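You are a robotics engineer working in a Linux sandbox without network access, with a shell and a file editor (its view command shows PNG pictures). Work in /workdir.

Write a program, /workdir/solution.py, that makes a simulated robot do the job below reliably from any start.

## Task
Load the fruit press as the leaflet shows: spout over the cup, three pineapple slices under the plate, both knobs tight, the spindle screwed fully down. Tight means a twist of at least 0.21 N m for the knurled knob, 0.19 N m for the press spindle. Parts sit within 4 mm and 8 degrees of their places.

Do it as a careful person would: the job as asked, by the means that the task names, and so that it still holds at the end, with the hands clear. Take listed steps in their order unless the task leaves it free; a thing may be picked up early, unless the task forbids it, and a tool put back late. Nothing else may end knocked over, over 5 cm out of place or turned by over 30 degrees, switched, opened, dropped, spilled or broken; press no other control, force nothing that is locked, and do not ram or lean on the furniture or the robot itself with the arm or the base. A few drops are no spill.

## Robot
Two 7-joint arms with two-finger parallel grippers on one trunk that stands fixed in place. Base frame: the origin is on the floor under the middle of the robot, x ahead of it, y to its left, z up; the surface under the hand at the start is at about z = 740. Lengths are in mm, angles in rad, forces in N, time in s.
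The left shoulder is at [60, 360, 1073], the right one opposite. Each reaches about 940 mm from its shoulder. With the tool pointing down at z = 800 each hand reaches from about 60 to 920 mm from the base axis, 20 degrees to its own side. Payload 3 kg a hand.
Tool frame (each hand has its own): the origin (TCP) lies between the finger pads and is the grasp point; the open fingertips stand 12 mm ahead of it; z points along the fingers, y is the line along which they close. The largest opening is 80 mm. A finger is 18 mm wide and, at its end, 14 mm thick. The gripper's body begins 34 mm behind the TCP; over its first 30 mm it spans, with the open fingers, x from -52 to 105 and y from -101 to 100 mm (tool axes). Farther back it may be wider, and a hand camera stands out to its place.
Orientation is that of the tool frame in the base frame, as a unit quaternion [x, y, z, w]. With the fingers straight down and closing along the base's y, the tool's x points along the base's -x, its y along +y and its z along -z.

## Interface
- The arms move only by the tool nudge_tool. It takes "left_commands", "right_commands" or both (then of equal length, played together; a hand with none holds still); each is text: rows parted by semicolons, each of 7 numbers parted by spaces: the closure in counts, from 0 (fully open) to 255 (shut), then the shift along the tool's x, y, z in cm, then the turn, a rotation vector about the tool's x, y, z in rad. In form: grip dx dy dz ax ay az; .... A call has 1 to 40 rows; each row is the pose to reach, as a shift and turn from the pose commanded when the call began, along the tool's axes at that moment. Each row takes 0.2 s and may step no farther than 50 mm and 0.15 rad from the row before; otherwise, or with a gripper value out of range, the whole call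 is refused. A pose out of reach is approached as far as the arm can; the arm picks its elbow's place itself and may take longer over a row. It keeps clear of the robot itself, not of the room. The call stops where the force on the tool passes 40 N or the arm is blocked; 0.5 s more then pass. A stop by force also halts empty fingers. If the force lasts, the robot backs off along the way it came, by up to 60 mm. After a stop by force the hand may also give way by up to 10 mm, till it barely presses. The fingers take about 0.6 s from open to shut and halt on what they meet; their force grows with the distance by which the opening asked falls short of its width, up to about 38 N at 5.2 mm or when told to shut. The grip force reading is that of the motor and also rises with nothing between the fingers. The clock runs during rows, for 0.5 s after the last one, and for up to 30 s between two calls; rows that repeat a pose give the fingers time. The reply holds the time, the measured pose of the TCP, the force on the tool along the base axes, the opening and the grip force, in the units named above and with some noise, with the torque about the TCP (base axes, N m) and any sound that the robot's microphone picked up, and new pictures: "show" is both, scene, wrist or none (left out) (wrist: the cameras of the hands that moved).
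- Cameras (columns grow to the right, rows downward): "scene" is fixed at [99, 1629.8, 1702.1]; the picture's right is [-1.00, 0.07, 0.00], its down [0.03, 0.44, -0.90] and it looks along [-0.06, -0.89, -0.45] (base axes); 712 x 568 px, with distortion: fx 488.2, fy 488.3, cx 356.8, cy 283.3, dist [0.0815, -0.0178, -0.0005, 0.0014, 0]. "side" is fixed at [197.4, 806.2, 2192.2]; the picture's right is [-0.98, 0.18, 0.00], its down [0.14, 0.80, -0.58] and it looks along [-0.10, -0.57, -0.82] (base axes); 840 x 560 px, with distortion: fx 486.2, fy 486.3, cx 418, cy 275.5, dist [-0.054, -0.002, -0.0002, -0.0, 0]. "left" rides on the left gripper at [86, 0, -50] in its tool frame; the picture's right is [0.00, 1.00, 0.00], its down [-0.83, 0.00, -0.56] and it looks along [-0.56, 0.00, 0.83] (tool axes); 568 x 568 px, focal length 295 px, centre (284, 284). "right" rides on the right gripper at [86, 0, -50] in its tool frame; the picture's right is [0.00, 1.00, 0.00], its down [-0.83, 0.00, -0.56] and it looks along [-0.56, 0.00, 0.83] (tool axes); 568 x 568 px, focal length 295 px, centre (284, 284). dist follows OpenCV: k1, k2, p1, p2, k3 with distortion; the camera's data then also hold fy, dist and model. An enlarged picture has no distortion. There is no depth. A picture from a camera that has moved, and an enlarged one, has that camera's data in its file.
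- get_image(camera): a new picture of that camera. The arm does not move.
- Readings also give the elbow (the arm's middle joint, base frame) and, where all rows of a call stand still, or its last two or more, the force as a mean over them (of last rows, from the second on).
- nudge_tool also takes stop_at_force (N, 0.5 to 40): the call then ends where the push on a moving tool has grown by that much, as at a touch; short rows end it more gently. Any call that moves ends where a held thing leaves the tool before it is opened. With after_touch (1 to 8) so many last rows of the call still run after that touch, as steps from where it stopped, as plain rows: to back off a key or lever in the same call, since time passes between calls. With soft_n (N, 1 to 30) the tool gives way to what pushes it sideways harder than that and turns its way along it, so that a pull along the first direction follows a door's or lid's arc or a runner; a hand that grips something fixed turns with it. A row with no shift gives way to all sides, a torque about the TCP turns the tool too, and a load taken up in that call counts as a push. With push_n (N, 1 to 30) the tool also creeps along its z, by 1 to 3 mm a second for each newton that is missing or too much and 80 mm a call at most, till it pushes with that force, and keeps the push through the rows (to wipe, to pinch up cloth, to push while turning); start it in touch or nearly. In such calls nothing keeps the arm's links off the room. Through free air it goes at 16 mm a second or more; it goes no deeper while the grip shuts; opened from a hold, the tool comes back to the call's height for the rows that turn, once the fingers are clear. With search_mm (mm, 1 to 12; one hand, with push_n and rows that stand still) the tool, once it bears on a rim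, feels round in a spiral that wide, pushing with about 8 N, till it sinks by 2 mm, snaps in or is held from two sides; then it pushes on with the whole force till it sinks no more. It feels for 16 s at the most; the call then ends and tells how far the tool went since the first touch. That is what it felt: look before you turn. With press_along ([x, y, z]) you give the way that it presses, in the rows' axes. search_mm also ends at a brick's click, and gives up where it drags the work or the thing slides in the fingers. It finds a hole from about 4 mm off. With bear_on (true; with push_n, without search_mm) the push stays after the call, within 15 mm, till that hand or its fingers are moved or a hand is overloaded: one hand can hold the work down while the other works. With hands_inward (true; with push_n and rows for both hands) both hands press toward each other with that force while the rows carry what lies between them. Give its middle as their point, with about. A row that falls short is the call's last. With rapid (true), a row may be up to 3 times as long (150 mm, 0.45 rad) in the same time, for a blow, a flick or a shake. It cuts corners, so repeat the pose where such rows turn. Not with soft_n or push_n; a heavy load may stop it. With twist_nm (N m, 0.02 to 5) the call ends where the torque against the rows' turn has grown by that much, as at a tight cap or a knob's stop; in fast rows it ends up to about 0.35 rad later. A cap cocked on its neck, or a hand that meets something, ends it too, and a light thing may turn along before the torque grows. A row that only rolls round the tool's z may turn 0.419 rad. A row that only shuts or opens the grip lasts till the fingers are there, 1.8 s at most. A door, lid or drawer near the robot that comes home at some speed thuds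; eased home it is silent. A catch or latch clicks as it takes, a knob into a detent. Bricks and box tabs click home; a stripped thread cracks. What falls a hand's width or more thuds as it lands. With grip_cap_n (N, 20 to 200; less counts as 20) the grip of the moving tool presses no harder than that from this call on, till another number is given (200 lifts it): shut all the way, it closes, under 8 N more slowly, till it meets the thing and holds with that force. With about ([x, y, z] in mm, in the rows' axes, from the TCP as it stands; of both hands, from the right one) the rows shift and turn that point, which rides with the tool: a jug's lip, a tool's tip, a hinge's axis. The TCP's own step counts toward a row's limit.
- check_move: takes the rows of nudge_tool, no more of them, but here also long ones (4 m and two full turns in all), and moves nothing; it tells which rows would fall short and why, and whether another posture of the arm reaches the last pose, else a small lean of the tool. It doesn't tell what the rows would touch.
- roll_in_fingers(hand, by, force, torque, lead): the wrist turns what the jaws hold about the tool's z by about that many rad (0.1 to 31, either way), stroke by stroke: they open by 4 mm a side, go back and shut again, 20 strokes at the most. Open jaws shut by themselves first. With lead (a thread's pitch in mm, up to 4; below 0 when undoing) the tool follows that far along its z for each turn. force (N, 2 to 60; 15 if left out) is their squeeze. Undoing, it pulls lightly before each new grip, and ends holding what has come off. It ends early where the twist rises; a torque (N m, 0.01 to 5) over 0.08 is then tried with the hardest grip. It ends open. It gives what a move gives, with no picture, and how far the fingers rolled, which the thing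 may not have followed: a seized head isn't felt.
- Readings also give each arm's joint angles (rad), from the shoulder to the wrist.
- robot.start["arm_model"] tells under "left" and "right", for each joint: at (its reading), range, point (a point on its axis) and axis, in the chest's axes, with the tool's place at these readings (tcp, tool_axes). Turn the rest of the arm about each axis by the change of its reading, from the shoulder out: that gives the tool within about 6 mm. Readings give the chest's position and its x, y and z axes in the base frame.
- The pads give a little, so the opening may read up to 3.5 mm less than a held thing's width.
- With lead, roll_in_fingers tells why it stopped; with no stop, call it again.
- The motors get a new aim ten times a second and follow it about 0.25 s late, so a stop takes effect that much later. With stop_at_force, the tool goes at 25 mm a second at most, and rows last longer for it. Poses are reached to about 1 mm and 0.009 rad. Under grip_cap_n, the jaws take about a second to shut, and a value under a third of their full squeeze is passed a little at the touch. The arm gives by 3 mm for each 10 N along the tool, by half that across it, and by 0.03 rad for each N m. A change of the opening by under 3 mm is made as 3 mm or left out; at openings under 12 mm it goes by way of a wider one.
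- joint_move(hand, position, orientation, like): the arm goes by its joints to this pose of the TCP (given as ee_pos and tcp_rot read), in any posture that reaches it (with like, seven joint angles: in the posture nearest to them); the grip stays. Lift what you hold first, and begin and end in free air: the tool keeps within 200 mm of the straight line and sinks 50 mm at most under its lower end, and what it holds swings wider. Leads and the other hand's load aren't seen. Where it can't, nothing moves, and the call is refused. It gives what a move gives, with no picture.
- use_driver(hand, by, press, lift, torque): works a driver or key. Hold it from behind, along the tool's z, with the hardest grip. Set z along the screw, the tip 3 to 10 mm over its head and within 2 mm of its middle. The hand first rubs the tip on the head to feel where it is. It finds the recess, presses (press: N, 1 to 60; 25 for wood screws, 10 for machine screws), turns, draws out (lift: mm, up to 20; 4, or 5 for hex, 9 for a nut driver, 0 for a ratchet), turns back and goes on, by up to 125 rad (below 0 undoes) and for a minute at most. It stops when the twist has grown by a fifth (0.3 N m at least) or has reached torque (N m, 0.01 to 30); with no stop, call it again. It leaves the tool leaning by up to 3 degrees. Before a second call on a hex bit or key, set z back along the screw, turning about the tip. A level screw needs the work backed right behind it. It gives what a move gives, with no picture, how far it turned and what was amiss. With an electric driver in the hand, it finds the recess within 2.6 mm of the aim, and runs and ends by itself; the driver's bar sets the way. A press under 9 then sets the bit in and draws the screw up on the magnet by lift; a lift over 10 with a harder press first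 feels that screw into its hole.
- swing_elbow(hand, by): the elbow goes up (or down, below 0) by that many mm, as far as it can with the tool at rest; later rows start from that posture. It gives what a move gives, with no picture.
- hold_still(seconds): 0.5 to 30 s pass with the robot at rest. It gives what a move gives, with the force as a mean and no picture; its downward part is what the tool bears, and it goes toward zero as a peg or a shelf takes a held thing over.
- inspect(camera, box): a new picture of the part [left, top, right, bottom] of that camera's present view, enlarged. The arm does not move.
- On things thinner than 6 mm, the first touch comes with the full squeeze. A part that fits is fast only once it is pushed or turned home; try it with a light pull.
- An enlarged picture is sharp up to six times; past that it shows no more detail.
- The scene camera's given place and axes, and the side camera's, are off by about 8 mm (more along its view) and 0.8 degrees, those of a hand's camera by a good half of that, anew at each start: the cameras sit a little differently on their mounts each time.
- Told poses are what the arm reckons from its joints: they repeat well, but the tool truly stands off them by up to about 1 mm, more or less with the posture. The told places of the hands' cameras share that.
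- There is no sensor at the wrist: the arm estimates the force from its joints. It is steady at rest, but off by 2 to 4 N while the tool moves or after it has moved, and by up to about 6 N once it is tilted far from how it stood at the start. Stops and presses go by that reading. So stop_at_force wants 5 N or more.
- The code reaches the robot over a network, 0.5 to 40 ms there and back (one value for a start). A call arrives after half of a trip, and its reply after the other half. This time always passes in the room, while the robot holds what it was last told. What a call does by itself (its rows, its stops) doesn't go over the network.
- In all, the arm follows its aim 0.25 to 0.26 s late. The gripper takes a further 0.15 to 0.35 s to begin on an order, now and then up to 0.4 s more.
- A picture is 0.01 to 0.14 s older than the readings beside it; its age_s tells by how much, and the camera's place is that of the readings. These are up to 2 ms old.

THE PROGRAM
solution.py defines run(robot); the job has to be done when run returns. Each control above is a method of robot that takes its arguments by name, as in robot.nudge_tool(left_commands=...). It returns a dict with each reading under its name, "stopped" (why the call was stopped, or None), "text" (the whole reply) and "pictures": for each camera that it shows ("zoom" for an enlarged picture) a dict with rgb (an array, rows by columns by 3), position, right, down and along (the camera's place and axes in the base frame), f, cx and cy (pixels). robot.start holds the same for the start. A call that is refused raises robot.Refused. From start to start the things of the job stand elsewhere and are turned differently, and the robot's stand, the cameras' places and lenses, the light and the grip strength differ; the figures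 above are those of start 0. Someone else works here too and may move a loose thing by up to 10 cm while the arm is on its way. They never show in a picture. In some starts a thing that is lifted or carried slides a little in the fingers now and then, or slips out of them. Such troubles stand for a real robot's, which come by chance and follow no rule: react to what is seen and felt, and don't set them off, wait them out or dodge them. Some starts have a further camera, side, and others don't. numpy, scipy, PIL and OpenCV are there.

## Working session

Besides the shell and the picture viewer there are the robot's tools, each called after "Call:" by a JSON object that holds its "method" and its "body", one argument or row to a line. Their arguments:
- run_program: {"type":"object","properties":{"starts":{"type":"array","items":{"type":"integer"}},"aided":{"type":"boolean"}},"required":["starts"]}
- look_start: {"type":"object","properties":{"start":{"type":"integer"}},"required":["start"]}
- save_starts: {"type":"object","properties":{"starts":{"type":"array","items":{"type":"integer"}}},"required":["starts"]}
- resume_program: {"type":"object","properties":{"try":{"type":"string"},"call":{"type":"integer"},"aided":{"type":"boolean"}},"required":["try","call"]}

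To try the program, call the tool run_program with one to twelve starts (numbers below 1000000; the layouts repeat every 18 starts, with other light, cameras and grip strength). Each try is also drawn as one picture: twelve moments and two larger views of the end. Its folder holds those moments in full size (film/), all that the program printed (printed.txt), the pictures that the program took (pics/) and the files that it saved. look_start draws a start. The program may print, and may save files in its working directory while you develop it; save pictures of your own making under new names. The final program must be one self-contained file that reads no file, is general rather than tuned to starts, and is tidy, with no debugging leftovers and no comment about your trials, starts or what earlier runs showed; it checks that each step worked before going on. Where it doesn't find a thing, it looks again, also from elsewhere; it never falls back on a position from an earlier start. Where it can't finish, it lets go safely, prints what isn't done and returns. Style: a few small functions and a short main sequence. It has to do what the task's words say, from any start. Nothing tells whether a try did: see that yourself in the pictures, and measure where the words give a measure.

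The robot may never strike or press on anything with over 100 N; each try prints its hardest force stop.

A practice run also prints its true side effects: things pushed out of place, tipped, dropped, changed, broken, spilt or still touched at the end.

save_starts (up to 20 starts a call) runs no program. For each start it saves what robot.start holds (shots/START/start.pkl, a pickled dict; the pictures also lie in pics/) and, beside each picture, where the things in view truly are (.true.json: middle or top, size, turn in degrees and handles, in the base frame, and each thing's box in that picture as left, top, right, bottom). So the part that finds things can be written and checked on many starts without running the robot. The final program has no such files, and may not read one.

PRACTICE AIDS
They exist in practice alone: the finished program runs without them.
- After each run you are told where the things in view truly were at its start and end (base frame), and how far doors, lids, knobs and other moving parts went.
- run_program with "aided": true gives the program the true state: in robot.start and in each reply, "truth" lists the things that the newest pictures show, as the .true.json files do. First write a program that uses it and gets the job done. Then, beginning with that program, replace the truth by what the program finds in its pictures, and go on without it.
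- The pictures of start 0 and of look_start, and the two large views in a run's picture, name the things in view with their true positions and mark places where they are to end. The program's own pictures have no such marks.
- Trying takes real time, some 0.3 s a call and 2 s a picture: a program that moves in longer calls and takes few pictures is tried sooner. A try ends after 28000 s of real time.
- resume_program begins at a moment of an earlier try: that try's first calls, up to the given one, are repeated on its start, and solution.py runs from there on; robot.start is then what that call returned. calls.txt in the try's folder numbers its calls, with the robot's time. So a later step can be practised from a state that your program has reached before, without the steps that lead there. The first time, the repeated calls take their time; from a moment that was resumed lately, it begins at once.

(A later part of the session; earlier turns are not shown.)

```bash
cd /workdir && sed -n 330,669p src/e_job.py && cat src/f_dev.py
```

```text
        if way := easiest(bench, thing, carrier or bench.arms, options, np.array(goals)):
            return way
    log('  no plan')  # dev


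def rough_grips(thing):
    """Pinches from above wherever the thing, as it lies, has two fairly parallel sides; the most central first."""
    points, middle = thing.points, carry(thing.pose, thing.kind.middle)
    sites = sorted([middle, *points[::len(points) // 24]], key=lambda site: norm(site - middle))
    for site, way in itertools.product(sites, range(0, 180, 15)):
        T = shift(site + 3 * Z) @ turn(Z, way)
        x, y, z = carry(inv(T), points).T
        inner, outer = (y[(abs(x) < 9 + more) & (abs(y) < 72) & (z > -12 - more)] for more in (0, 4))
        if len(inner) and np.ptp(outer) < min(np.ptp(inner) + 5, 72):
            yield Grip(inv(thing.pose) @ T @ shift(0, inner.min() + np.ptp(inner) / 2, 0), np.ptp(inner), 3, [0], True)


def plan_aside(bench, thing):
    """A plan to put the thing on a bare spot in easy reach of both hands, as nearly upright as can be."""
    kind = thing.kind
    spots = bench.spots[bench.spots[:, 3] > min(kind.size + 25, bench.spots[:, 3].max() - 1)]
    points = np.vstack([t.points[::5] for t in bench.besides(thing)])
    room = np.minimum(spots[:, 3], norm(spots[:, None, :2] - points[:, :2], axis=2).min(1)).clip(0, kind.size + 90)
    spot = spots[(room - .15 * norm(spots[:, :2] - [480, -100], axis=1)).argmax()]

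    def goals(T, headings):
        T = T @ shift(-kind.middle)
        foot = shift(spot[:2], bench.table - carry(T, kind.points)[:, 2].min())
        return [foot @ turn(Z, heading) @ T for heading in headings]

    for lean in kind.releases:
        ends = goals(turn(kind.grips[0].pose[:3, 1], lean), range(-60, 61, 15) if lean > 60 else range(0, 360, 15))
        if way := plan(bench, thing, ends, kind.grips, range(-180, 180, 10)):
            return way
    for share in (1, .7, .4, 0):
        ends = goals(turn(swing(thing.pose[:3, 2], Z), share) @ shift(-thing.pose[:3, 3]) @ thing.pose, range(0, 360, 30))
        if way := plan(bench, thing, ends, rough_grips(thing), range(-40, 41, 20)):
            return way


def lies_flat(bench, thing):
    """Whether all of the thing lies over one surface, at the tilt that it has there."""
    over = np.isfinite(entry(bench.besides(thing), thing.points, -Z))
    return over.all() == over.any() and abs(tilt(thing.pose) - thing.kind.rests[0]) < 4


def plan_seat(bench, thing, goal):
    """A plan to seat the thing, in a hold that suits its fit and lets the camera see it go in."""
    if thing.kind is SPINDLE and not lies_flat(bench, thing):
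        return None                             # propped up, its tilt is too unsure to aim its tip
    goals = [goal @ turn(Z, a) for a in range(0, 1 if thing.kind.period else 360, 15)]
    leans = {KNOB: range(-20, 21, 10), SPINDLE: range(-50, 1, 10)}.get(thing.kind, range(-40, 41, 10))
    return plan(bench, thing, goals, thing.kind.grips[:1], leans)


# ---------------------------------------------------------------- handling

def take(bench, arm, thing, hold):
    """Bring the open fingers down round the thing and shut them."""
    width, before = bench.opening(thing), thing.key
    views = bench.sight(arm, shift(0, 0, 55) @ thing.pose @ hold)
    seen = Thing(thing.kind, thing.pose)
    fit(seen, views, bench.besides(thing), FLAT, around=5)
    log('  sight', said(seen), 'moved', seen.key - before)  # dev
    if seen.score < thing.kind.least - .1 or norm(seen.key - before) > 7:
        raise Retry('it is not where it was')
    bench.notice(views, thing)
    if bench.doubted:
        raise Retry('something near it has been moved')
    thing.pose = seen.pose if thing.kind.period else shift(seen.key - before) @ thing.pose
    grasp = bench.cleared(arm, thing.pose @ hold, width)
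    arm.open_to(width)
    bench.above(arm, grasp)
    if arm.lower(grasp, 4) > 2.5 or norm((arm.pose - grasp)[:3, 3]) > 4:
        bench.blocked.append(grasp)
        raise Retry('something is in the way')
    arm.open_to(0, grip_cap_n=20 if thing.kind is SLICE else 200)
    log('  grip', arm.width)  # dev
    if not thing.grip.holds(arm.width, 4):
        raise Retry('the fingers missed it')


def pick(bench, arm, thing, hold):
    take(bench, arm, thing, hold)
    centred = (inv(arm.pose) @ thing.pose @ hold)[:3, 3] * [1, 0, 1]
    arm.origin, arm.load, arm.hold = thing.pose, thing, hold @ shift(-centred)
    arm.seeming = inv(arm.pose) @ in_fingers(arm, arm.look(), arm.pose @ inv(arm.hold), (0,)).pose
    arm.lift(40)


def in_fingers(arm, view, pose, drops):
    """The load as the picture has it, free to have slid down and swung between the fingers."""
    found = [Thing(arm.load.kind, shift(0, 0, -drop) @ pose) for drop in drops]
    for t in found:
        fit(t, [view], [], (4, .5, 4, 1, 8, .5), (4, 3, 2, 1.4, 1, 1), axes=arm.pose[:3, :3])
    return max(found, key=lambda t: t.score)


def check_hold(arm, view):
    """See whether the load has moved in the fingers since it was taken."""
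    if arm.lost():
        raise Retry('it slipped out')
    same = Thing(arm.load.kind, arm.pose @ arm.seeming)
    best = in_fingers(arm, view, same.pose, (0, 4, 8, 12, 16))
    fit(same, [view], [], (.2,) * 6, (1, 1))
    log('  hold same %.2f best %.2f' % (same.score, best.score), 'moved', delta(arm, best, same), 'bias', delta(arm, same, arm.load)[[0, 2, 4]], 'w', arm.width, said(arm.load))  # dev
    if best.score > same.score + .06:
        arm.load.pose = best.pose @ inv(arm.seeming) @ inv(arm.hold)
        arm.seeming, arm.hold = inv(arm.pose) @ best.pose, inv(arm.load.pose) @ arm.pose


def let_go(arm):
    thing, arm.load = arm.load, None
    arm.open_to(thing.grip.release)
    arm.lift(45)


def set_down(bench, arm, goal):
    bench.travel(arm, bench.cleared(arm, shift(0, 0, 30) @ goal @ arm.hold, arm.width, 16))
    check_hold(arm, arm.look())
    arm.lower(bench.cleared(arm, goal @ arm.hold, arm.load.grip.release), 2.5)
    let_go(arm)


def seat_in(bench, views, thing, seat):
    """The seat's pose in these pictures: by the part that takes the thing where that shows, else by the frame."""
    frame, = bench.all(FRAME)
    for guide in bench.all({SLICE: SLEEVE, PLATE: SLEEVE, SPINDLE: BAR}.get(thing.kind)):
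        seen = Thing(guide.kind, level(guide.pose))
        if fit(seen, views, bench.besides(guide), FLAT, around=3) > guide.kind.least:
            log('  guide', said(seen), (seen.pose - bench.place(seat))[:2, 3])  # dev
            return shift((seen.pose - bench.place(seat))[:2, 3], 0) @ bench.place(seat)
    in_view = views[-1].shows(frame.points, [thing]).mean() > .15
    if in_view and not bench.track_frame(views, 120) and frame.alarms < 2:
        frame.alarms += 1
        raise Retry('the press is not where it was')
    return bench.place(seat)


def put(bench, arm, seat):
    """Lower the load into its seat, given in the frame's axes."""
    thing = arm.load
    mishap(bench, arm, seat)  # dev
    for _ in range(3):
        views = bench.sight(arm, shift(0, 0, 35) @ bench.place(seat) @ arm.hold)
        check_hold(arm, views[-1])
        goal = seat_in(bench, views, thing, seat)
        T = bench.cleared(arm, goal @ arm.hold, thing.grip.release)
        bench.above(arm, T)
        arm.lower(shift(0, 0, 30) @ T, 5)
        short = arm.lower(shift(0, 0, -1) @ T, 2) - 1
        if short > 3 and not arm.lost() and thing.kind is not SLICE:
            down = (-arm.aim[2, :3]).round(4).tolist()
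            reply = bench.robot.nudge_tool(**arm.rows([arm.aim] * 3), push_n=10, search_mm=3, press_along=down)
            arm.read(reply)
            log('  search', reply['text'][:400])  # dev
            short = arm.pose[2, 3] - T[2, 3]
        log('  put short %.1f' % short, 'off', (arm.pose - T)[:2, 3])  # dev
        if arm.lost():
            raise Retry('it slipped out')
        if short <= 3:
            return let_go(arm)
        arm.lift(45)
    raise Retry("it doesn't go in")


def recover(bench):
    """Bring the hands into a clear state: empty, open and raised."""
    for arm in bench.arms:
        if arm.load:
            arm.read(bench.robot.hold_still(seconds=1.5), arm.aim)
            if arm.lost():
                arm.load = None
                bench.doubted += [t for t in bench.seats if t.kind in (CUP, PAN)]       # it may have fallen on them
        if arm.load:
            way = plan_aside(bench, arm.load)
            set_down(bench, arm, way[2] if way else arm.origin)
        elif arm.grip:
            arm.open_to(max(80 - arm.grip / 255 * 80, arm.width + 7))
            arm.lift(45)


def from_above(bench, point, width):
    """The arm and pose for working straight down at that point, if there are any."""
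    poses = np.array([shift(point) @ turn(Z, way) @ DOWN for way in range(0, 360, 15)])
    for cost, a, i in sorted((c, a, i) for a, arm in enumerate(bench.arms) for i, c in enumerate(arm.strain(poses))):
        arm = bench.arms[a]
        if np.isfinite(cost) and bench.rise(arm, poses[i], width) < 1 and bench.reaches(arm, poses[i]):
            return arm, poses[i]


def centre_slice(bench, thing, seat):
    """Drag a slice that lies to one side of the sleeve to the middle, with the shut fingertips."""
    for _ in range(3):
        by = (bench.place(seat) - thing.pose)[:3, 3] * [1, 1, 0]
        way = norm(by) > 2.5 and from_above(bench, thing.key + by / 2 + 12 * Z, None)
        if not way:
            return
        arm, T = way
        bench.travel(arm, bench.cleared(arm, shift(-by / 2) @ T, arm.width, 16))
        arm.open_to(0, grip_cap_n=20)
        arm.lower(shift(6 * Z - by / 2) @ T, 5)
        arm.move(shift(-3 * Z - by / 2) @ T, step=1.5, stop_at_force=5)
        arm.move(shift(by) @ arm.pose, step=1)
        arm.lift(70)
        thing.pose = shift(by) @ thing.pose
        bench.locate(thing, seat)


def seated(bench, thing, seat):
    off = inv(bench.place(seat)) @ thing.pose
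    miss = carry(off, thing.kind.key) - thing.kind.key
    turned = norm(rotvec(off)) if thing.kind.period else tilt(off)
    log('  seat', thing.kind.name, miss, '%.1f' % turned)  # dev
    across, height, degrees = {SLICE: (8, 5, 12), KNOB: (8, 3.5, 12), SPINDLE: (9, 3.5, 7)}.get(thing.kind, (5, 3, 5))
    return norm(miss[:2]) < across and abs(miss[2]) < height and turned < degrees


def attempts(bench, name, step):
    """Repeat a step till it tells that it is done. After a mishap, clear up and look at all that lies near."""
    tidy = True
    for _ in range(10):
        try:
            if not tidy:
                recover(bench)
            tidy = True
            if bench.all(FRAME)[0].score < FRAME.least:
                bench.locate_frame()
            if step():
                return
        except Retry as why:
            print('%s: %s; trying again' % (name, why))
            log('RETRY', name, why)  # dev
            hand_at = max(bench.arms, key=lambda arm: norm((arm.pose - arm.park)[:3, 3])).pose[:2, 3]
            bench.doubted += [t for t in bench.loose() if norm(t.key[:2] - hand_at) < 230]
            tidy = False
    raise Failed('the %s is not in place' % name)


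def install(bench, thing, seat):
    """Get the thing into its seat, by way of the table where it has to be turned over or change hands."""
    kind, (frame,) = thing.kind, bench.all(FRAME)
    release = at_height(seat, 122) if kind is SLICE else seat
    log('INSTALL', kind.name)  # dev

    def step():
        bench.locate(thing, seat)
        if seated(bench, thing, seat):
            if kind is SLICE:
                centre_slice(bench, thing, seat)
            bench.seats[thing] = seat
            return True
        bench.look_again(thing)
        astray = [t for t, at in bench.seats.items() if t.kind in (CUP, PAN) and norm((t.pose - bench.place(at))[:3, 3]) > 12]
        if astray and astray != list(bench.seats)[-1:]:
            raise Failed('the %s has been knocked out of its place' % astray[0].kind.name)
        if astray and np.isinf(frame.entry(thing.points, -Z, 5)).all():
            return install(bench, astray[0], bench.seats.pop(astray[0]))
        direct = not astray and plan_seat(bench, thing, bench.place(release))
        way = direct or plan_aside(bench, thing)
        if not way:
            raise Failed('there is no way to take the ' + kind.name)
        arm, hold, goal = way
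        local = inv(frame.pose) @ goal
        pick(bench, arm, thing, hold)
        if direct:
            put(bench, arm, local)
            thing.pose = bench.place(seat)
        else:
            set_down(bench, arm, goal)

    attempts(bench, kind.name, step)


def screw(bench, thing, lead):
    """Turn a part that stands on its thread; tells whether it got tight."""
    kind = thing.kind
    bench.look_again(thing)
    thing.pose, thing.grip, bench.room = level(thing.pose, kind.key), kind.grips[0], 6
    way = from_above(bench, (thing.pose @ thing.grip.pose)[:3, 3] + 6 * Z, bench.opening(thing))
    if not way:
        raise Failed('no hand reaches down on the ' + kind.name)
    arm, T = way
    take(bench, arm, thing, inv(thing.pose) @ T)
    before = arm.pose[2, 3]
    tight = any(arm.twist(by, lead, torque) for by, torque in ((20, .27), (20, .27), (12, .27), (4, .24)))
    tight = tight and arm.width < thing.grip.width + 22         # else the fingers caught on something beside it
    tight = tight and (arm.twist(1, lead, .36) or arm.twist(2, lead, .24))
    thing.pose = shift(0, 0, arm.pose[2, 3] - before) @ thing.pose
    arm.lift(45)
    return tight


def fasten(bench, thing, seat, travel, lead):
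    """Stand a part on its thread, that far over its seat, and screw it down tight."""

    def step():
        bench.locate(thing, seat)
        if norm((thing.pose - bench.place(seat))[:3, 3]) > travel + 10:
            install(bench, thing, shift(0, 0, travel) @ seat)
        log('TIGHTEN', thing.kind.name)  # dev
        tight = screw(bench, thing, lead)
        bench.locate(thing, seat)
        return tight and seated(bench, thing, seat)

    attempts(bench, thing.kind.name, step)


def load_press(bench, todo):
    bench.take_stock()
    frame, = bench.all(FRAME)
    by_distance = lambda kind: sorted(bench.all(kind), key=lambda t: norm(t.key - frame.key))
    for kind, seat in (CUP, shift(0, -92, 12)), (PAN, shift(0, 0, 56)), (SLEEVE, shift(0, 0, 60)):
        install(bench, *bench.all(kind), seat)
        todo.pop(0)
    for layer, thing in enumerate(by_distance(SLICE)):
        install(bench, thing, shift(0, 0, 64 + 17 * layer))
    todo.pop(0)
    for kind, seat in (PLATE, shift(0, 0, 115)), (BAR, shift(0, 0, 152)):
        install(bench, *bench.all(kind), seat)
        todo.pop(0)
    for side, thing in zip(BOTH, by_distance(KNOB)):
        fasten(bench, thing, shift(68 * side, 0, 166), 7, 1.25)
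    todo.pop(0)
    fasten(bench, *bench.all(SPINDLE), shift(0, 0, 139.5), 12, 2)
    todo.pop(0)


def run(robot):
    bench, todo = Bench(robot), ['cup', 'pan', 'sleeve', 'slices', 'plate', 'crossbar', 'knobs', 'spindle']
    dev_start(robot, bench)  # dev
    try:
        load_press(bench, todo)
    except (Failed, Retry, robot.Refused) as why:
        print('Stopped: %s. Not done: %s.' % (why, ', '.join(todo)))
        log('FAILED', why)  # dev
    for clear_up in (recover, Bench.make_way):
        with contextlib.suppress(Retry, robot.Refused):
            clear_up(bench)
    log('END')  # dev


import pickle, time  # dev
DEV = {}  # dev
np.set_printoptions(precision=1, suppress=True, linewidth=200)  # dev
def dev_start(robot, bench):  # dev
    DEV.update(bench=bench, t=0, n=0, truth=[], t0=time.time())  # dev
    class Spy:  # dev
        def __getattr__(s, name):  # dev
            f = getattr(robot, name)  # dev
            if name in ('start', 'Refused'): return f  # dev
            def g(**k):  # dev
                DEV['n'] += 1  # dev
                r = f(**k)  # dev
                DEV['last'] = r; DEV['t'] = r.get('time', DEV['t']); DEV['truth'] = r.get('truth') or DEV['truth']  # dev
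                if r.get('stopped') or r.get('sound'): open('texts.txt', 'a').write('%d %s\n' % (DEV['n'], r['text']))  # dev
                return r  # dev
            return g  # dev
    bench.robot = Spy()  # dev
    for a in bench.arms: a.robot = bench.robot  # dev
def log(*a):  # dev
    print('%4d %4.0f' % (DEV.get('n', 0), DEV.get('t', 0)), *a, file=open('log.txt', 'a') if 'n' in DEV else None)  # dev
def said(t):  # dev
    s = '%s %.2f %s t%.1f' % (t.kind.name, t.score, t.key, tilt(t.pose))  # dev
    m = carry(t.pose, t.kind.middle)  # dev
    tr = [x for x in DEV.get('truth', []) if t.kind.name in x['name']]  # dev
    if tr:  # dev
        x = min(tr, key=lambda x: norm(m - x['centre']))  # dev
        s += ' [err %s t%d]' % (m - x['centre'], x['tilt'])  # dev
    return s  # dev
def delta(arm, a, b):  # dev
    R = arm.pose[:3, :3]  # dev
    return np.r_[(a.key - b.key) @ R, rotvec(a.pose @ inv(b.pose)) @ R]  # dev
def keep(v):  # dev
    b = DEV['bench']  # dev
    pickle.dump(dict(n=DEV['n'], side=v.arm.side, pose=v.tool, width=v.width, told=v.told, f=v.f, centre=v.centre, mount=v.arm.mount, table=b.table, truth=DEV['truth'],  # dev
        load=b.things.index(v.arm.load) if v.arm.load else None, things=[(t.kind.name, t.pose) for t in b.things]), open('views.pkl', 'ab'))  # dev
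def trace(arm, goal):  # dev
    if 'n' in DEV: print(DEV['n'], arm.side, arm.angles(arm.pose), arm.joints, arm.width, DEV['last'].get(arm.side + '_contact_force'), 'miss %.1f' % norm((goal - arm.pose)[:3, 3]) if goal is not None else '', file=open('trace.txt', 'a'))  # dev
DROPS = 1  # dev
def mishap(bench, arm, seat):  # dev
    import os  # dev
    rng = DEV.setdefault('rng', np.random.default_rng(int(sum(bench.robot.start['left_ee_pos']) * 10)))  # dev
    t = arm.load  # dev
    if not DROPS or hasattr(t, 'dropped'): return  # dev
    t.dropped = 1  # dev
    if rng.random() > {SLICE: .3, KNOB: .4}.get(t.kind, .6): return  # dev
    T = bench.cleared(arm, shift(0, 0, 35) @ bench.place(seat) @ arm.hold @ shift(0, 32, 0), arm.width, 16)  # dev
    path = arm.path([T], 10, 5); f = rng.uniform(.2, 1.1); P = path[min(int(f * len(path)), len(path) - 1)]  # dev
    bench.travel(arm, bench.cleared(arm, at_height(P, T[2, 3]), arm.width, 16))  # dev
    arm.open_to(80); arm.open_to(0); log('DROP', t.kind.name, '%.2f' % f, arm.pose[:3, 3])  # dev
    raise Retry('test drop')  # dev
```

```bash
cd /workdir && cat dev/lg.sh && ls runs | tail -20
```

```text
#!/bin/sh
# lg.sh run from to
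awk -v a=${2:-0} -v b=${3:-99999} '$1>=a && $1<=b' /workdir/runs/$1/log.txt | sed 's/np.float64//g; s/  */ /g; s/\[ /[/g; s/ \]/]/g; s/stopped in row [0-9]* ([a-z]* hand)://; s/; the commanded pose now lies on the row.s line, as far along as the tool got//; s/the force on the tool changed by as much as was asked/FORCE/' | cut -c1-${W:-170}
023_start53
023_start54
023_start55
023_start56
024_start57
024_start58
024_start59
024_start60
024_start61
024_start62
024_start63
024_start64
025_start57
025_start58
025_start59
025_start60
025_start61
025_start62
025_start63
025_start64
```

```bash
cd /workdir && for s in 59 61; do echo == $s; n=$(grep -n DROP runs/025_start$s/log.txt | tail -1 | cut -d: -f1); tail -n +$n runs/025_start$s/log.txt | sed 's/np.float64//g; s/  */ /g; s/\[ /[/g' | cut -c1-170 | head -42; done
```

```text
== 59
 618 1104 DROP crossbar 0.66 [601.8 -294.4 950.7]
 618 1104 RETRY crossbar test drop
 628 1116 track crossbar -0.01 [601.7 -330.8 947.6] t0.3 [err [47.8 -34.8 147.7] t92] moved [0.8 -0.1 -0.2] scores [-0.01]
 628 1116 guess crossbar 0.40 [607.1 -298.4 757.4] t175.8 [err [19.7 -22.6 -35. ] t92]
 628 1116 guess crossbar 0.34 [569.7 -219.1 825.6] t90.6 [err [2.7 7. 25.7] t92]
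 628 1116 guess crossbar 0.52 [545.8 -292.2 769.6] t87.0 [err [-1.5 -3.3 -5.9] t92]
 634 1154 track crossbar 0.46 [548.4 -293. 768.3] t92.6 [err [0.5 -4.3 -6.7] t92] moved [2.6 -0.8 -1.3] scores [0.46]
 634 1154 guess crossbar 0.41 [688.7 -314.1 764.9] t93.5 [err [98.1 -49.5 -35.9] t92]
 640 1162 guess crossbar 0.42 [769.7 -183.6 773.9] t88.9 [err [207.7 40.8 -22. ] t92]
 640 1162 guess crossbar 0.38 [568.4 -229.3 822.7] t88.3 [err [2.6 -3.9 26.4] t92]
 640 1162 guess crossbar 0.43 [523.7 -285.4 790.9] t105.5 [err [-33. -31. 30.7] t92]
 640 1162 guess crossbar 0.38 [681.6 -331.6 758.6] t74.5 [err [90.7 -66.5 -37.8] t92]
 686 1256 guess crossbar 0.39 [607.8 -127.3 757.4] t178.0 [err [19.8 118.2 -35.3] t92]
 686 1256 guess crossbar 0.37 [695.8 461.9 754.7] t91.0 [err [104.8 717.9 -40.7] t92]
 686 1256 guess crossbar 0.38 [511. -171.9 761. ] t168.1 [err [-13.8 107.8 -31.4] t92]
 686 1256 guess crossbar 0.33 [559.3 -292. 773.5] t89.4 [err [0.2 -0.5 -5.1] t92]
 686 1256 FAILED can't find the crossbar
 687 1290 END
== 61
 114 141 DROP cup 0.65 [680.1 -59. 900.2]
 114 141 RETRY cup test drop
 126 164 track cup 0.26 [674.8 -66.5 883.7] t8.8 [err [-118.2 8.5 116.8] t71] moved [-5.4 -3.8 -0.2] scores [0.26]
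 126 164 guess cup 0.55 [787.5 -72.4 770.3] t85.8 [err [-5.3 2.5 3.3] t71]
 134 186 track cup 0.50 [785.2 -74.9 769.8] t86.9 [err [-7.7 0.1 2.8] t71] moved [-2.3 -2.4 -0.5] scores [0.5]
 134 186 guess cup 0.48 [649.8 -12.8 769.7] t89.3 [err [-143.2 62.1 2.7] t71]
 134 186 guess cup 0.65 [801.6 -207. 792.2] t122.8 [err [8.5 -132. 25.1] t71]
 142 224 track cup 0.57 [807. -206.1 793.9] t121.5 [err [13.8 -131.1 26.8] t71] moved [5.4 0.9 1.7] scores [0.57]
 142 224 guess cup 0.68 [597.4 4.2 786.2] t162.9 [err [-195.6 79.2 19.1] t71]
 149 235 track cup -0.08 [599.1 5.4 785.5] t160.6 [err [-193.8 80.4 18.3] t71] moved [1.7 1.2 -0.8] scores [-0.08]
 157 252 guess cup 0.72 [456.1 106.7 776.5] t2.4 [err [-336.9 181.7 9.7] t71]
 165 275 track cup 0.14 [453.9 105.7 776.4] t2.1 [err [-339.1 180.7 9.6] t71] moved [-2.2 -1. -0.1] scores [0.14]
 165 275 guess cup 0.63 [787.9 -72.1 769.4] t86.6 [err [-5. 2.9 2.5] t71]
 165 275 guess cup 0.70 [792.8 -74.6 770.3] t111.3 [err [-0.3 0.5 3.2] t71]
 173 316 track cup 0.66 [794.3 -74.9 767.8] t69.5 [err [1.4 0. 0.8] t71] moved [1.5 -0.3 -2.5] scores [0.66]
 173 316 guess cup 0.66 [712.3 35.3 777.3] t151.4 [err [-80.7 110.3 10.2] t71]
 180 328 track cup 0.12 [712.2 35.7 778.2] t149.1 [err [-80.7 110.8 11. ] t71] moved [-0.1 0.4 0.8] scores [0.12]
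 231 409 guess cup 0.53 [790.5 -74.4 760.8] t0.2 [err [-2.5 0.6 -6.1] t71]
 231 409 guess cup 0.42 [643.8 -79.8 778.9] t86.8 [err [-149.2 -4.7 11.9] t71]
 231 409 guess cup 0.51 [790. -78. 767.1] t14.2 [err [-3. -3. 0.2] t71]
 231 409 guess cup 0.47 [794.4 14. 781.6] t108.4 [err [1.3 89. 14.5] t71]
 231 409 seat cup [74.8 -99.3 -5.2] 69.5
 238 449 track slice 0.89 [597.1 11.7 761. ] t1.2 [err [-0.9 -0.5 0.8] t0] moved [-0.5 -0.5 -0.9] scores [0.89]
 246 468 track slice 0.61 [597.3 98.7 759.6] t1.3 [err [1.1 0.6 -0.6] t0] moved [1.3 0.7 -1.5] scores [0.61]
 246 468 guess slice 0.62 [597.4 99.2 759.3] t1.6 [err [1.2 1.1 -0.9] t0]
 246 468 guess slice 0.51 [458. 121.8 772.2] t3.9 [err [19.5 -14.2 16. ] t0]
 246 468 guess slice 0.61 [597.4 99.3 759.1] t2.8 [err [1. 1.2 -1.1] t0]
 246 468 guess slice 0.50 [458.8 122.2 755.4] t176.4 [err [19.3 -13.8 15.6] t0]
 253 494 track pan 0.83 [720.8 42. 755.5] t0.2 [err [-0.2 -0.2 0.5] t0] moved [-0.2 -0.1 0.1] scores [0.83]
 259 500 track sleeve 0.78 [742.3 149.2 779.7] t0.3 [err [-0.7 -0.8 0.7] t0] moved [-0.2 -0.2 0.3] scores [0.78]
 259 500 no plan
 259 500 no plan
 259 500 no plan
 262 508 plan right cost 7.6 room 8 w 47.5 pick [792.6 -74.1 769.4 12.6 -6.3 0. -21.9] put [389.3 -121.2 768.3 -7.8 21. 0. 63. ] 10
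 266 514 sight cup 0.69 [792.9 -75.8 768. ] t69.5 [err [0. -0.8 1.1] t71] moved [-1.4 -0.8 0.3]
 270 522 grip 48.1
 275 531 hold same 0.33 best 0.41 moved [-1.2 -0.5 -0.8 -0.2 -0.1 0.1] bias [0.3 -0.1 -0.5] w 47.6 cup 0.66 [389.4 -121.2 856.2] t87.2 [err [-1.5 -4.1 2.2] t87]
 276 539 stop right stopped in row 38 (right hand): the force on the tool changed by as much as was asked; the commanded pose now lies on the row's line, as far along as 
 279 547 unwind right [-2.248, 1.119, 2.231, 2.573, -0.792, 1.499, 0.45]
 280 552 unwound [-0.145, -0.628, -0.101, 2.641, -0.068, 1.127, -0.201]
 287 560 track cup 0.74 [388.2 -115.4 766.5] t97.8 [err [1.1 0.5 1.5] t86] moved [-2.3 5.5 -0.1] scores [0.74]
 287 560 seat cup [34.7 306.8 -6.5] 97.8
```

```bash
cd /workdir && for s in 60 62 64; do echo == $s; n=$(grep -n DROP runs/025_start$s/log.txt | tail -1 | cut -d: -f1); tail -n +$n runs/025_start$s/log.txt | sed 's/np.float64//g; s/  */ /g; s/\[ /[/g' | cut -c1-170 | head -34; done
```

```text
== 60
 567 909 DROP plate 0.41 [645.3 -168.7 955. ]
 567 909 RETRY plate test drop
 582 933 track plate 0.07 [645.5 -168.9 937.3] t1.9 [err [1.5 1.4 183.3] t0] moved [0.3 -0.1 0.4] scores [0.07]
 582 933 guess plate 0.87 [644. -170.9 757.8] t173.2 [err [0.7 -0.5 -10.1] t0]
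 590 953 track plate 0.90 [644.3 -169.7 750.9] t179.5 [err [0.3 0.4 -17.1] t0] moved [0.3 1.2 -6.9] scores [0.9]
 590 953 seat plate [55.4 143.3 -108.2] 179.5
 598 971 track crossbar 0.83 [700. -291.2 774.9] t0.6 [err [0. -0.2 0.6] t0] moved [-0.3 0.1 2.8] scores [0.83]
 606 987 track spindle 0.35 [788.4 -195.2 778.4] t68.8 [err [-1.4 -1.8 4.1] t65] moved [-0.2 -0.3 0.9] scores [0.35]
 606 987 guess spindle 0.38 [788.7 -195.5 778.5] t71.2 [err [0.8 -1.3 5.6] t65]
 606 987 guess spindle 0.28 [769.5 -80.4 889.1] t81.1 [err [-70.4 146.4 121.8] t65]
 606 987 guess spindle 0.33 [787. -193.3 780.4] t62.3 [err [-1.9 2.7 2.6] t65]
 606 987 guess spindle 0.24 [802.8 -54.7 875. ] t90.6 [err [-31.3 185.8 113.3] t65]
 607 1008 unwind right [-1.08, -0.834, 0.71, 2.609, 0.527, 1.276, -0.721]
 608 1010 unwound [-0.286, -0.627, 0.023, 2.641, 0.019, 1.127, -0.274]
 614 1016 track knob 0.78 [784. -326.9 762.7] t0.3 [err [-0. 0.1 0.2] t0] moved [-0.2 0.2 2.1] scores [0.78, 0.77]
 620 1023 track knob 0.75 [675.3 -386. 753.8] t12.3 [err [0.3 0.7 -0.6] t12] moved [0. 0.6 1.2] scores [0.73, 0.75]
 628 1040 track frame 0.66 [713.8 -32.6 795.9] t0.1 [err [-0.2 0. -0.8] t0] moved [-0.1 0.3 -0.2] scores [0.66]
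 628 1040 track cup 0.97 [723. 58. 772.1] t0.0 [err [0. 0. 0.2] t0] moved [0.2 -0. 0.4] scores [0.87, 0.97]
 634 1045 track frame 0.68 [714. -32.7 795.9] t0.2 [err [-0. -0.1 -0.8] t0] moved [0.2 -0.1 -0. ] scores [0.68]
 634 1045 track pan 0.74 [713.7 -32.7 806.9] t0.0 [err [0.1 -0.7 -0.1] t0] moved [0.1 -0.1 0. ] scores [0.63, 0.74]
 634 1045 no plan
 634 1045 no plan
 634 1045 no plan
 634 1045 no plan
 634 1045 no plan
 634 1045 no plan
 634 1045 no plan
 634 1045 no plan
 634 1045 no plan
 634 1045 no plan
 634 1045 no plan
 634 1045 FAILED there is no way to take the plate
 635 1080 unwind left [0.831, -1.061, -0.883, 2.585, -0.745, 1.443, 0.41]
 636 1082 unwound [-0.288, -0.625, 0.028, 2.639, 0.016, 1.127, -0.272]
== 62
 773 1452 DROP knob 0.63 [536.3 -215.6 963. ]
 773 1452 RETRY knob test drop
 783 1463 track knob 0.11 [533. -217.7 960.4] t2.6 [err [-4.1 -1.8 -1.1] t0] moved [-3.1 -1.8 -0.2] scores [0.11]
 783 1463 guess knob 0.83 [564.2 -173.8 755.5] t178.3 [err [27.3 42.2 -199. ] t0]
 789 1473 track knob 0.59 [565.9 -173.5 753. ] t173.3 [err [28.6 42.7 -201.5] t0] moved [1.7 0.3 -2.5] scores [0.58, 0.59]
 789 1473 guess knob 0.50 [653. -89.5 814.6] t91.1 [err [25.9 -110.5 -100.4] t0]
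 795 1481 track knob 0.32 [659.2 -95.7 816.4] t56.8 [err [30.3 -117.4 -100.5] t0] moved [6.2 -6.1 1.9] scores [0.1, 0.32]
 795 1481 guess knob 0.85 [565.4 -171.3 746.9] t179.3 [err [28.3 44.7 -207.6] t0]
 795 1481 guess knob 0.49 [543.2 -89.5 793.3] t122.3 [err [-88.1 -105.8 -119.8] t0]
 801 1502 track knob 0.31 [544.3 -90.3 792.2] t121.3 [err [-86.8 -106.6 -121. ] t0] moved [1.2 -0.9 -1.2] scores [0.31, 0.25]
 807 1511 guess knob 0.51 [621.1 2.4 928. ] t54.1 [err [-7.6 -14.1 11. ] t0]
 813 1521 track knob 0.32 [628.4 4.7 932.3] t6.7 [err [-1.6 -14.7 13.8] t0] moved [7.3 2.3 4.2] scores [0.24, 0.32]
 813 1521 guess knob 0.52 [538.9 1.6 762.1] t57.4 [err [-90. -20.1 -154.7] t0]
 819 1530 track knob 0.15 [527.3 -4. 766.6] t55.1 [err [-101.5 -25.7 -150.4] t0] moved [-11.6 -5.7 4.5] scores [0.13, 0.15]
 819 1530 guess knob 0.83 [564.9 -171.9 748.3] t177.2 [err [28. 44.3 -206.2] t0]
 819 1530 guess knob 0.47 [532.4 -80.4 794.1] t61.0 [err [-97.1 -102.4 -122.6] t0]
 865 1608 guess knob 0.82 [565.6 -171. 746.1] t179.3 [err [28.6 45. -208.4] t0]
 865 1608 guess knob 0.47 [542. -709.2 751.6] t85.2 [err [8.5 -493.6 -206.7] t0]
 865 1608 guess knob 0.82 [565.6 -171. 746.1] t179.2 [err [28.6 45. -208.4] t0]
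 865 1608 guess knob 0.37 [691.4 -67.8 813.2] t82.0 [err [58. -86.3 -102.3] t0]
 865 1608 seat knob [55.8 -63.9 -172.3] 173.3
 871 1645 track spindle 0.16 [517.3 -228.5 778. ] t65.7 [err [-6.1 2.6 -0. ] t67] moved [-5.2 3.1 0.3] scores [0.16]
 871 1645 guess spindle 0.38 [514.8 -223.5 776.9] t65.3 [err [-9.9 7.9 -1.3] t67]
 871 1645 guess spindle 0.15 [551.1 -80.4 844.1] t71.4 [err [34. 149.1 69.2] t67]
 871 1645 guess spindle 0.37 [511.9 -227.9 782.1] t58.6 [err [-17. 2.7 0.3] t67]
 871 1645 guess spindle 0.18 [498. -270.9 828.8] t15.4 [err [-36. -59.9 32. ] t67]
 877 1667 guess spindle 0.56 [514.1 -223.5 777.3] t63.1 [err [-14.3 8.3 -2.1] t67]
 877 1667 guess spindle 0.28 [545.2 -103.7 909.1] t63.5 [err [32.2 120.4 130. ] t67]
 877 1667 guess spindle 0.56 [513.6 -223.4 778.1] t62.8 [err [-14.6 8.2 -1.5] t67]
 877 1667 guess spindle 0.29 [542.1 -105.1 911.1] t62.8 [err [33.7 113. 131.5] t67]
 923 1746 guess spindle 0.34 [514.2 -222.2 777.2] t71.3 [err [-16.3 11.8 2.3] t67]
 923 1746 guess spindle 0.21 [707.1 262.5 780.8] t66.6 [err [141.9 464. 3.3] t67]
 923 1746 guess spindle 0.45 [513.8 -224.5 778. ] t64.0 [err [-14.6 7.5 -0.9] t67]
 929 1783 track frame 0.65 [629.5 -49. 795.5] t0.2 [err [-0.3 0.9 -1.4] t0] moved [0. 0.9 -0.2] scores [0.65]
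== 64
 277 405 DROP sleeve 0.94 [721.9 -76.1 997.2]
 277 405 RETRY sleeve test drop
 287 422 track sleeve -0.01 [721.6 -76.1 968. ] t0.4 [err [-56.4 -98.1 187. ] t170] moved [-0.3 0. 0.1] scores [-0.01]
 287 422 guess sleeve 0.57 [780.2 19.6 778.4] t1.0 [err [2.2 -2.4 -2.6] t170]
 295 438 track sleeve 0.38 [779.9 20.8 777.8] t1.5 [err [1.9 -1.2 -3.2] t170] moved [-0.3 1.2 -0.6] scores [0.38]
 295 438 guess sleeve 0.53 [692.5 -116.6 834.4] t1.6 [err [-85.5 -138.6 53.4] t170]
 302 449 track frame 0.63 [696.9 -104.6 796.1] t0.1 [err [0.5 0. -0.6] t0] moved [0.2 -0. -0.4] scores [0.63]
 302 449 track sleeve 0.11 [695. -99.5 835.1] t0.0 [err [-83. -121.5 54.1] t170] moved [2.3 17.2 1.1] scores [0.03, 0.11]
 302 449 guess sleeve 0.75 [777.4 22.6 781.3] t9.8 [err [-0.6 0.6 0.3] t170]
 302 449 guess sleeve 0.59 [758. -223.7 802.9] t62.6 [err [-20. -245.7 21.9] t170]
 308 469 track sleeve 0.11 [757.8 -223.3 804.4] t59.7 [err [-20.2 -245.3 23.4] t170] moved [-0.2 0.3 1.5] scores [0.11]
 314 476 guess sleeve 0.54 [691.5 -104.4 836.7] t1.8 [err [-86.5 -126.4 55.7] t170]
 314 476 guess sleeve 0.54 [780.7 19.2 777.4] t2.6 [err [2.7 -2.8 -3.6] t170]
 314 476 guess sleeve 0.69 [776.5 22.6 781.8] t9.9 [err [-1.5 0.6 0.8] t170]
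 314 476 guess sleeve 0.60 [692.1 -103.3 841.9] t13.8 [err [-85.9 -125.3 60.9] t170]
 360 555 guess sleeve 0.38 [579. -406.7 785. ] t89.0 [err [-199. -428.7 4. ] t170]
 360 555 guess sleeve 0.37 [572.8 -257.2 785.2] t90.9 [err [-205.2 -279.2 4.2] t170]
 360 555 guess sleeve 0.55 [773.8 24.1 780.7] t13.2 [err [-4.2 2.1 -0.3] t170]
 360 555 guess sleeve 0.30 [685.2 -104.6 843.8] t75.6 [err [-92.8 -126.6 62.8] t170]
 360 555 FAILED can't find the sleeve
 361 589 END
```

```bash
cd /workdir && W=190 dev/lg.sh 025_start61 287 420 | grep -v "track \(slice\|pan\|sleeve\|plate\|knob\|spindle\|cross\)" | head -40; echo; grep -n "DROP\|RETRY\|FAILED" runs/025_start63/log.txt | cut -c1-120
```

```text
 287 560 track cup 0.74 [388.2 -115.4 766.5] t97.8 [err [1.1 0.5 1.5] t86] moved [-2.3 5.5 -0.1] scores [0.74]
 287 560 seat cup [34.7 306.8 -6.5] 97.8
 294 566 no plan
 297 566 plan right cost 16.7 room 8 w 51 pick [379.6 -128.7 764.3 23.5 -15. 0. 57.4] put [390. -120. 778.4 -67.6 18.1 0. 75.] 23
 301 572 sight cup 0.47 [386.8 -117.8 766.6] t97.9 [err [-0.2 -2. 1.6] t86] moved [-1.3 -2.5 0.1]
 305 581 grip 46.4
 305 581 RETRY cup the fingers missed it
 314 591 track cup 0.74 [389. -116.1 767.4] t98.4 [err [0.9 -0.3 2.3] t86] moved [2.1 1.7 0.8] scores [0.74]
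 314 591 seat cup [33.9 306. -5.6] 98.4
 322 597 no plan
 325 597 plan right cost 16.8 room 8 w 51 pick [380.7 -129.6 765. 24.2 -14.9 0. 58.4] put [390. -120. 778.4 -67.6 18.1 0. 75.] 22
 329 604 sight cup 0.47 [387.2 -117.9 766.4] t98.4 [err [-0.8 -2. 1.4] t86] moved [-1.7 -1.8 -1.]
 333 613 grip 46.1
 333 613 RETRY cup the fingers missed it
 342 622 track cup 0.74 [388.6 -116. 767.6] t98.8 [err [1.5 -0.2 2.6] t86] moved [1.4 1.9 1.2] scores [0.74]
 342 622 seat cup [34. 306.4 -5.4] 98.8
 349 628 no plan
 352 628 plan right cost 16.8 room 8 w 51 pick [380.3 -129.5 765.1 24.5 -15.1 0. 58.3] put [390. -120. 778.4 -67.6 18.1 0. 75.] 22
 356 635 sight cup 0.49 [387. -117.8 766.7] t98.8 [err [-0.1 -2. 1.7] t86] moved [-1.6 -1.8 -0.9]
 360 644 grip 46.1
 360 644 RETRY cup the fingers missed it
 369 654 track cup 0.74 [389.2 -116.6 767.8] t99.2 [err [1.1 -0.7 2.8] t86] moved [2.2 1.3 1.1] scores [0.74]
 369 654 seat cup [33.5 305.8 -5.2] 99.2
 376 659 no plan
 379 659 plan right cost 16.9 room 8 w 51 pick [380.8 -129.9 765.2 24.7 -15.6 0. 57.7] put [390. -120. 778.4 -67.6 18.1 0. 75.] 22
 383 666 sight cup 0.45 [386.8 -118.5 766.8] t99.2 [err [-1.3 -2.7 1.8] t86] moved [-2.4 -2. -1.]
 387 675 grip 46.4
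 387 675 RETRY cup the fingers missed it
 396 684 track cup 0.74 [389.1 -117.3 767.5] t98.7 [err [1. -0.4 3.4] t86] moved [2.3 1.2 0.7] scores [0.74]
 396 684 seat cup [32.7 305.9 -5.5] 98.7
 403 690 no plan
 406 690 plan right cost 16.9 room 8 w 51 pick [380.7 -130.7 765. 24.3 -15.3 0. 57.7] put [390. -120. 778.4 -67.6 18.1 0. 75.] 22
 410 697 sight cup 0.46 [387.5 -118.8 766.] t98.7 [err [-0.5 -1.9 2.] t86] moved [-1.6 -1.4 -1.4]
 414 706 grip 46.4
 414 706 RETRY cup the fingers missed it

22:  85  131 DROP cup 0.36 [631.6 129.1 871.6]
23:  85  131 RETRY cup test drop
48: 187  267 DROP pan 0.49 [583.9 -29.9 946.6]
49: 187  267 RETRY pan test drop
77: 289  445 DROP sleeve 0.71 [667.2 -56.7 996.1]
78: 289  445 RETRY sleeve test drop
186: 613  951 RETRY crossbar something near it has been moved
206: 698 1117 RETRY crossbar something near it has been moved
226: 790 1297 DROP crossbar 1.05 [ 600.8 -149.2  946.4]
227: 790 1297 RETRY crossbar test drop
304:1045 1916 RETRY knob it is not where it was
312:1073 1949 DROP knob 1.09 [ 607.2 -200.1  961.4]
313:1073 1949 RETRY knob test drop
351:1324 2191 RETRY knob it is not where it was
381:1420 2397 RETRY knob it is not where it was
412:1520 2618 RETRY knob it is not where it was
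445:1629 2840 RETRY knob stopped in row 4 (left hand): the held thing left the tool; the commanded pose is now the measu
463:1666 2898 RETRY knob it is not where it was
479:1695 2945 RETRY knob stopped in row 4 (right hand): the held thing left the tool; the commanded pose is now the meas
498:1781 3099 FAILED can't find the knob
```

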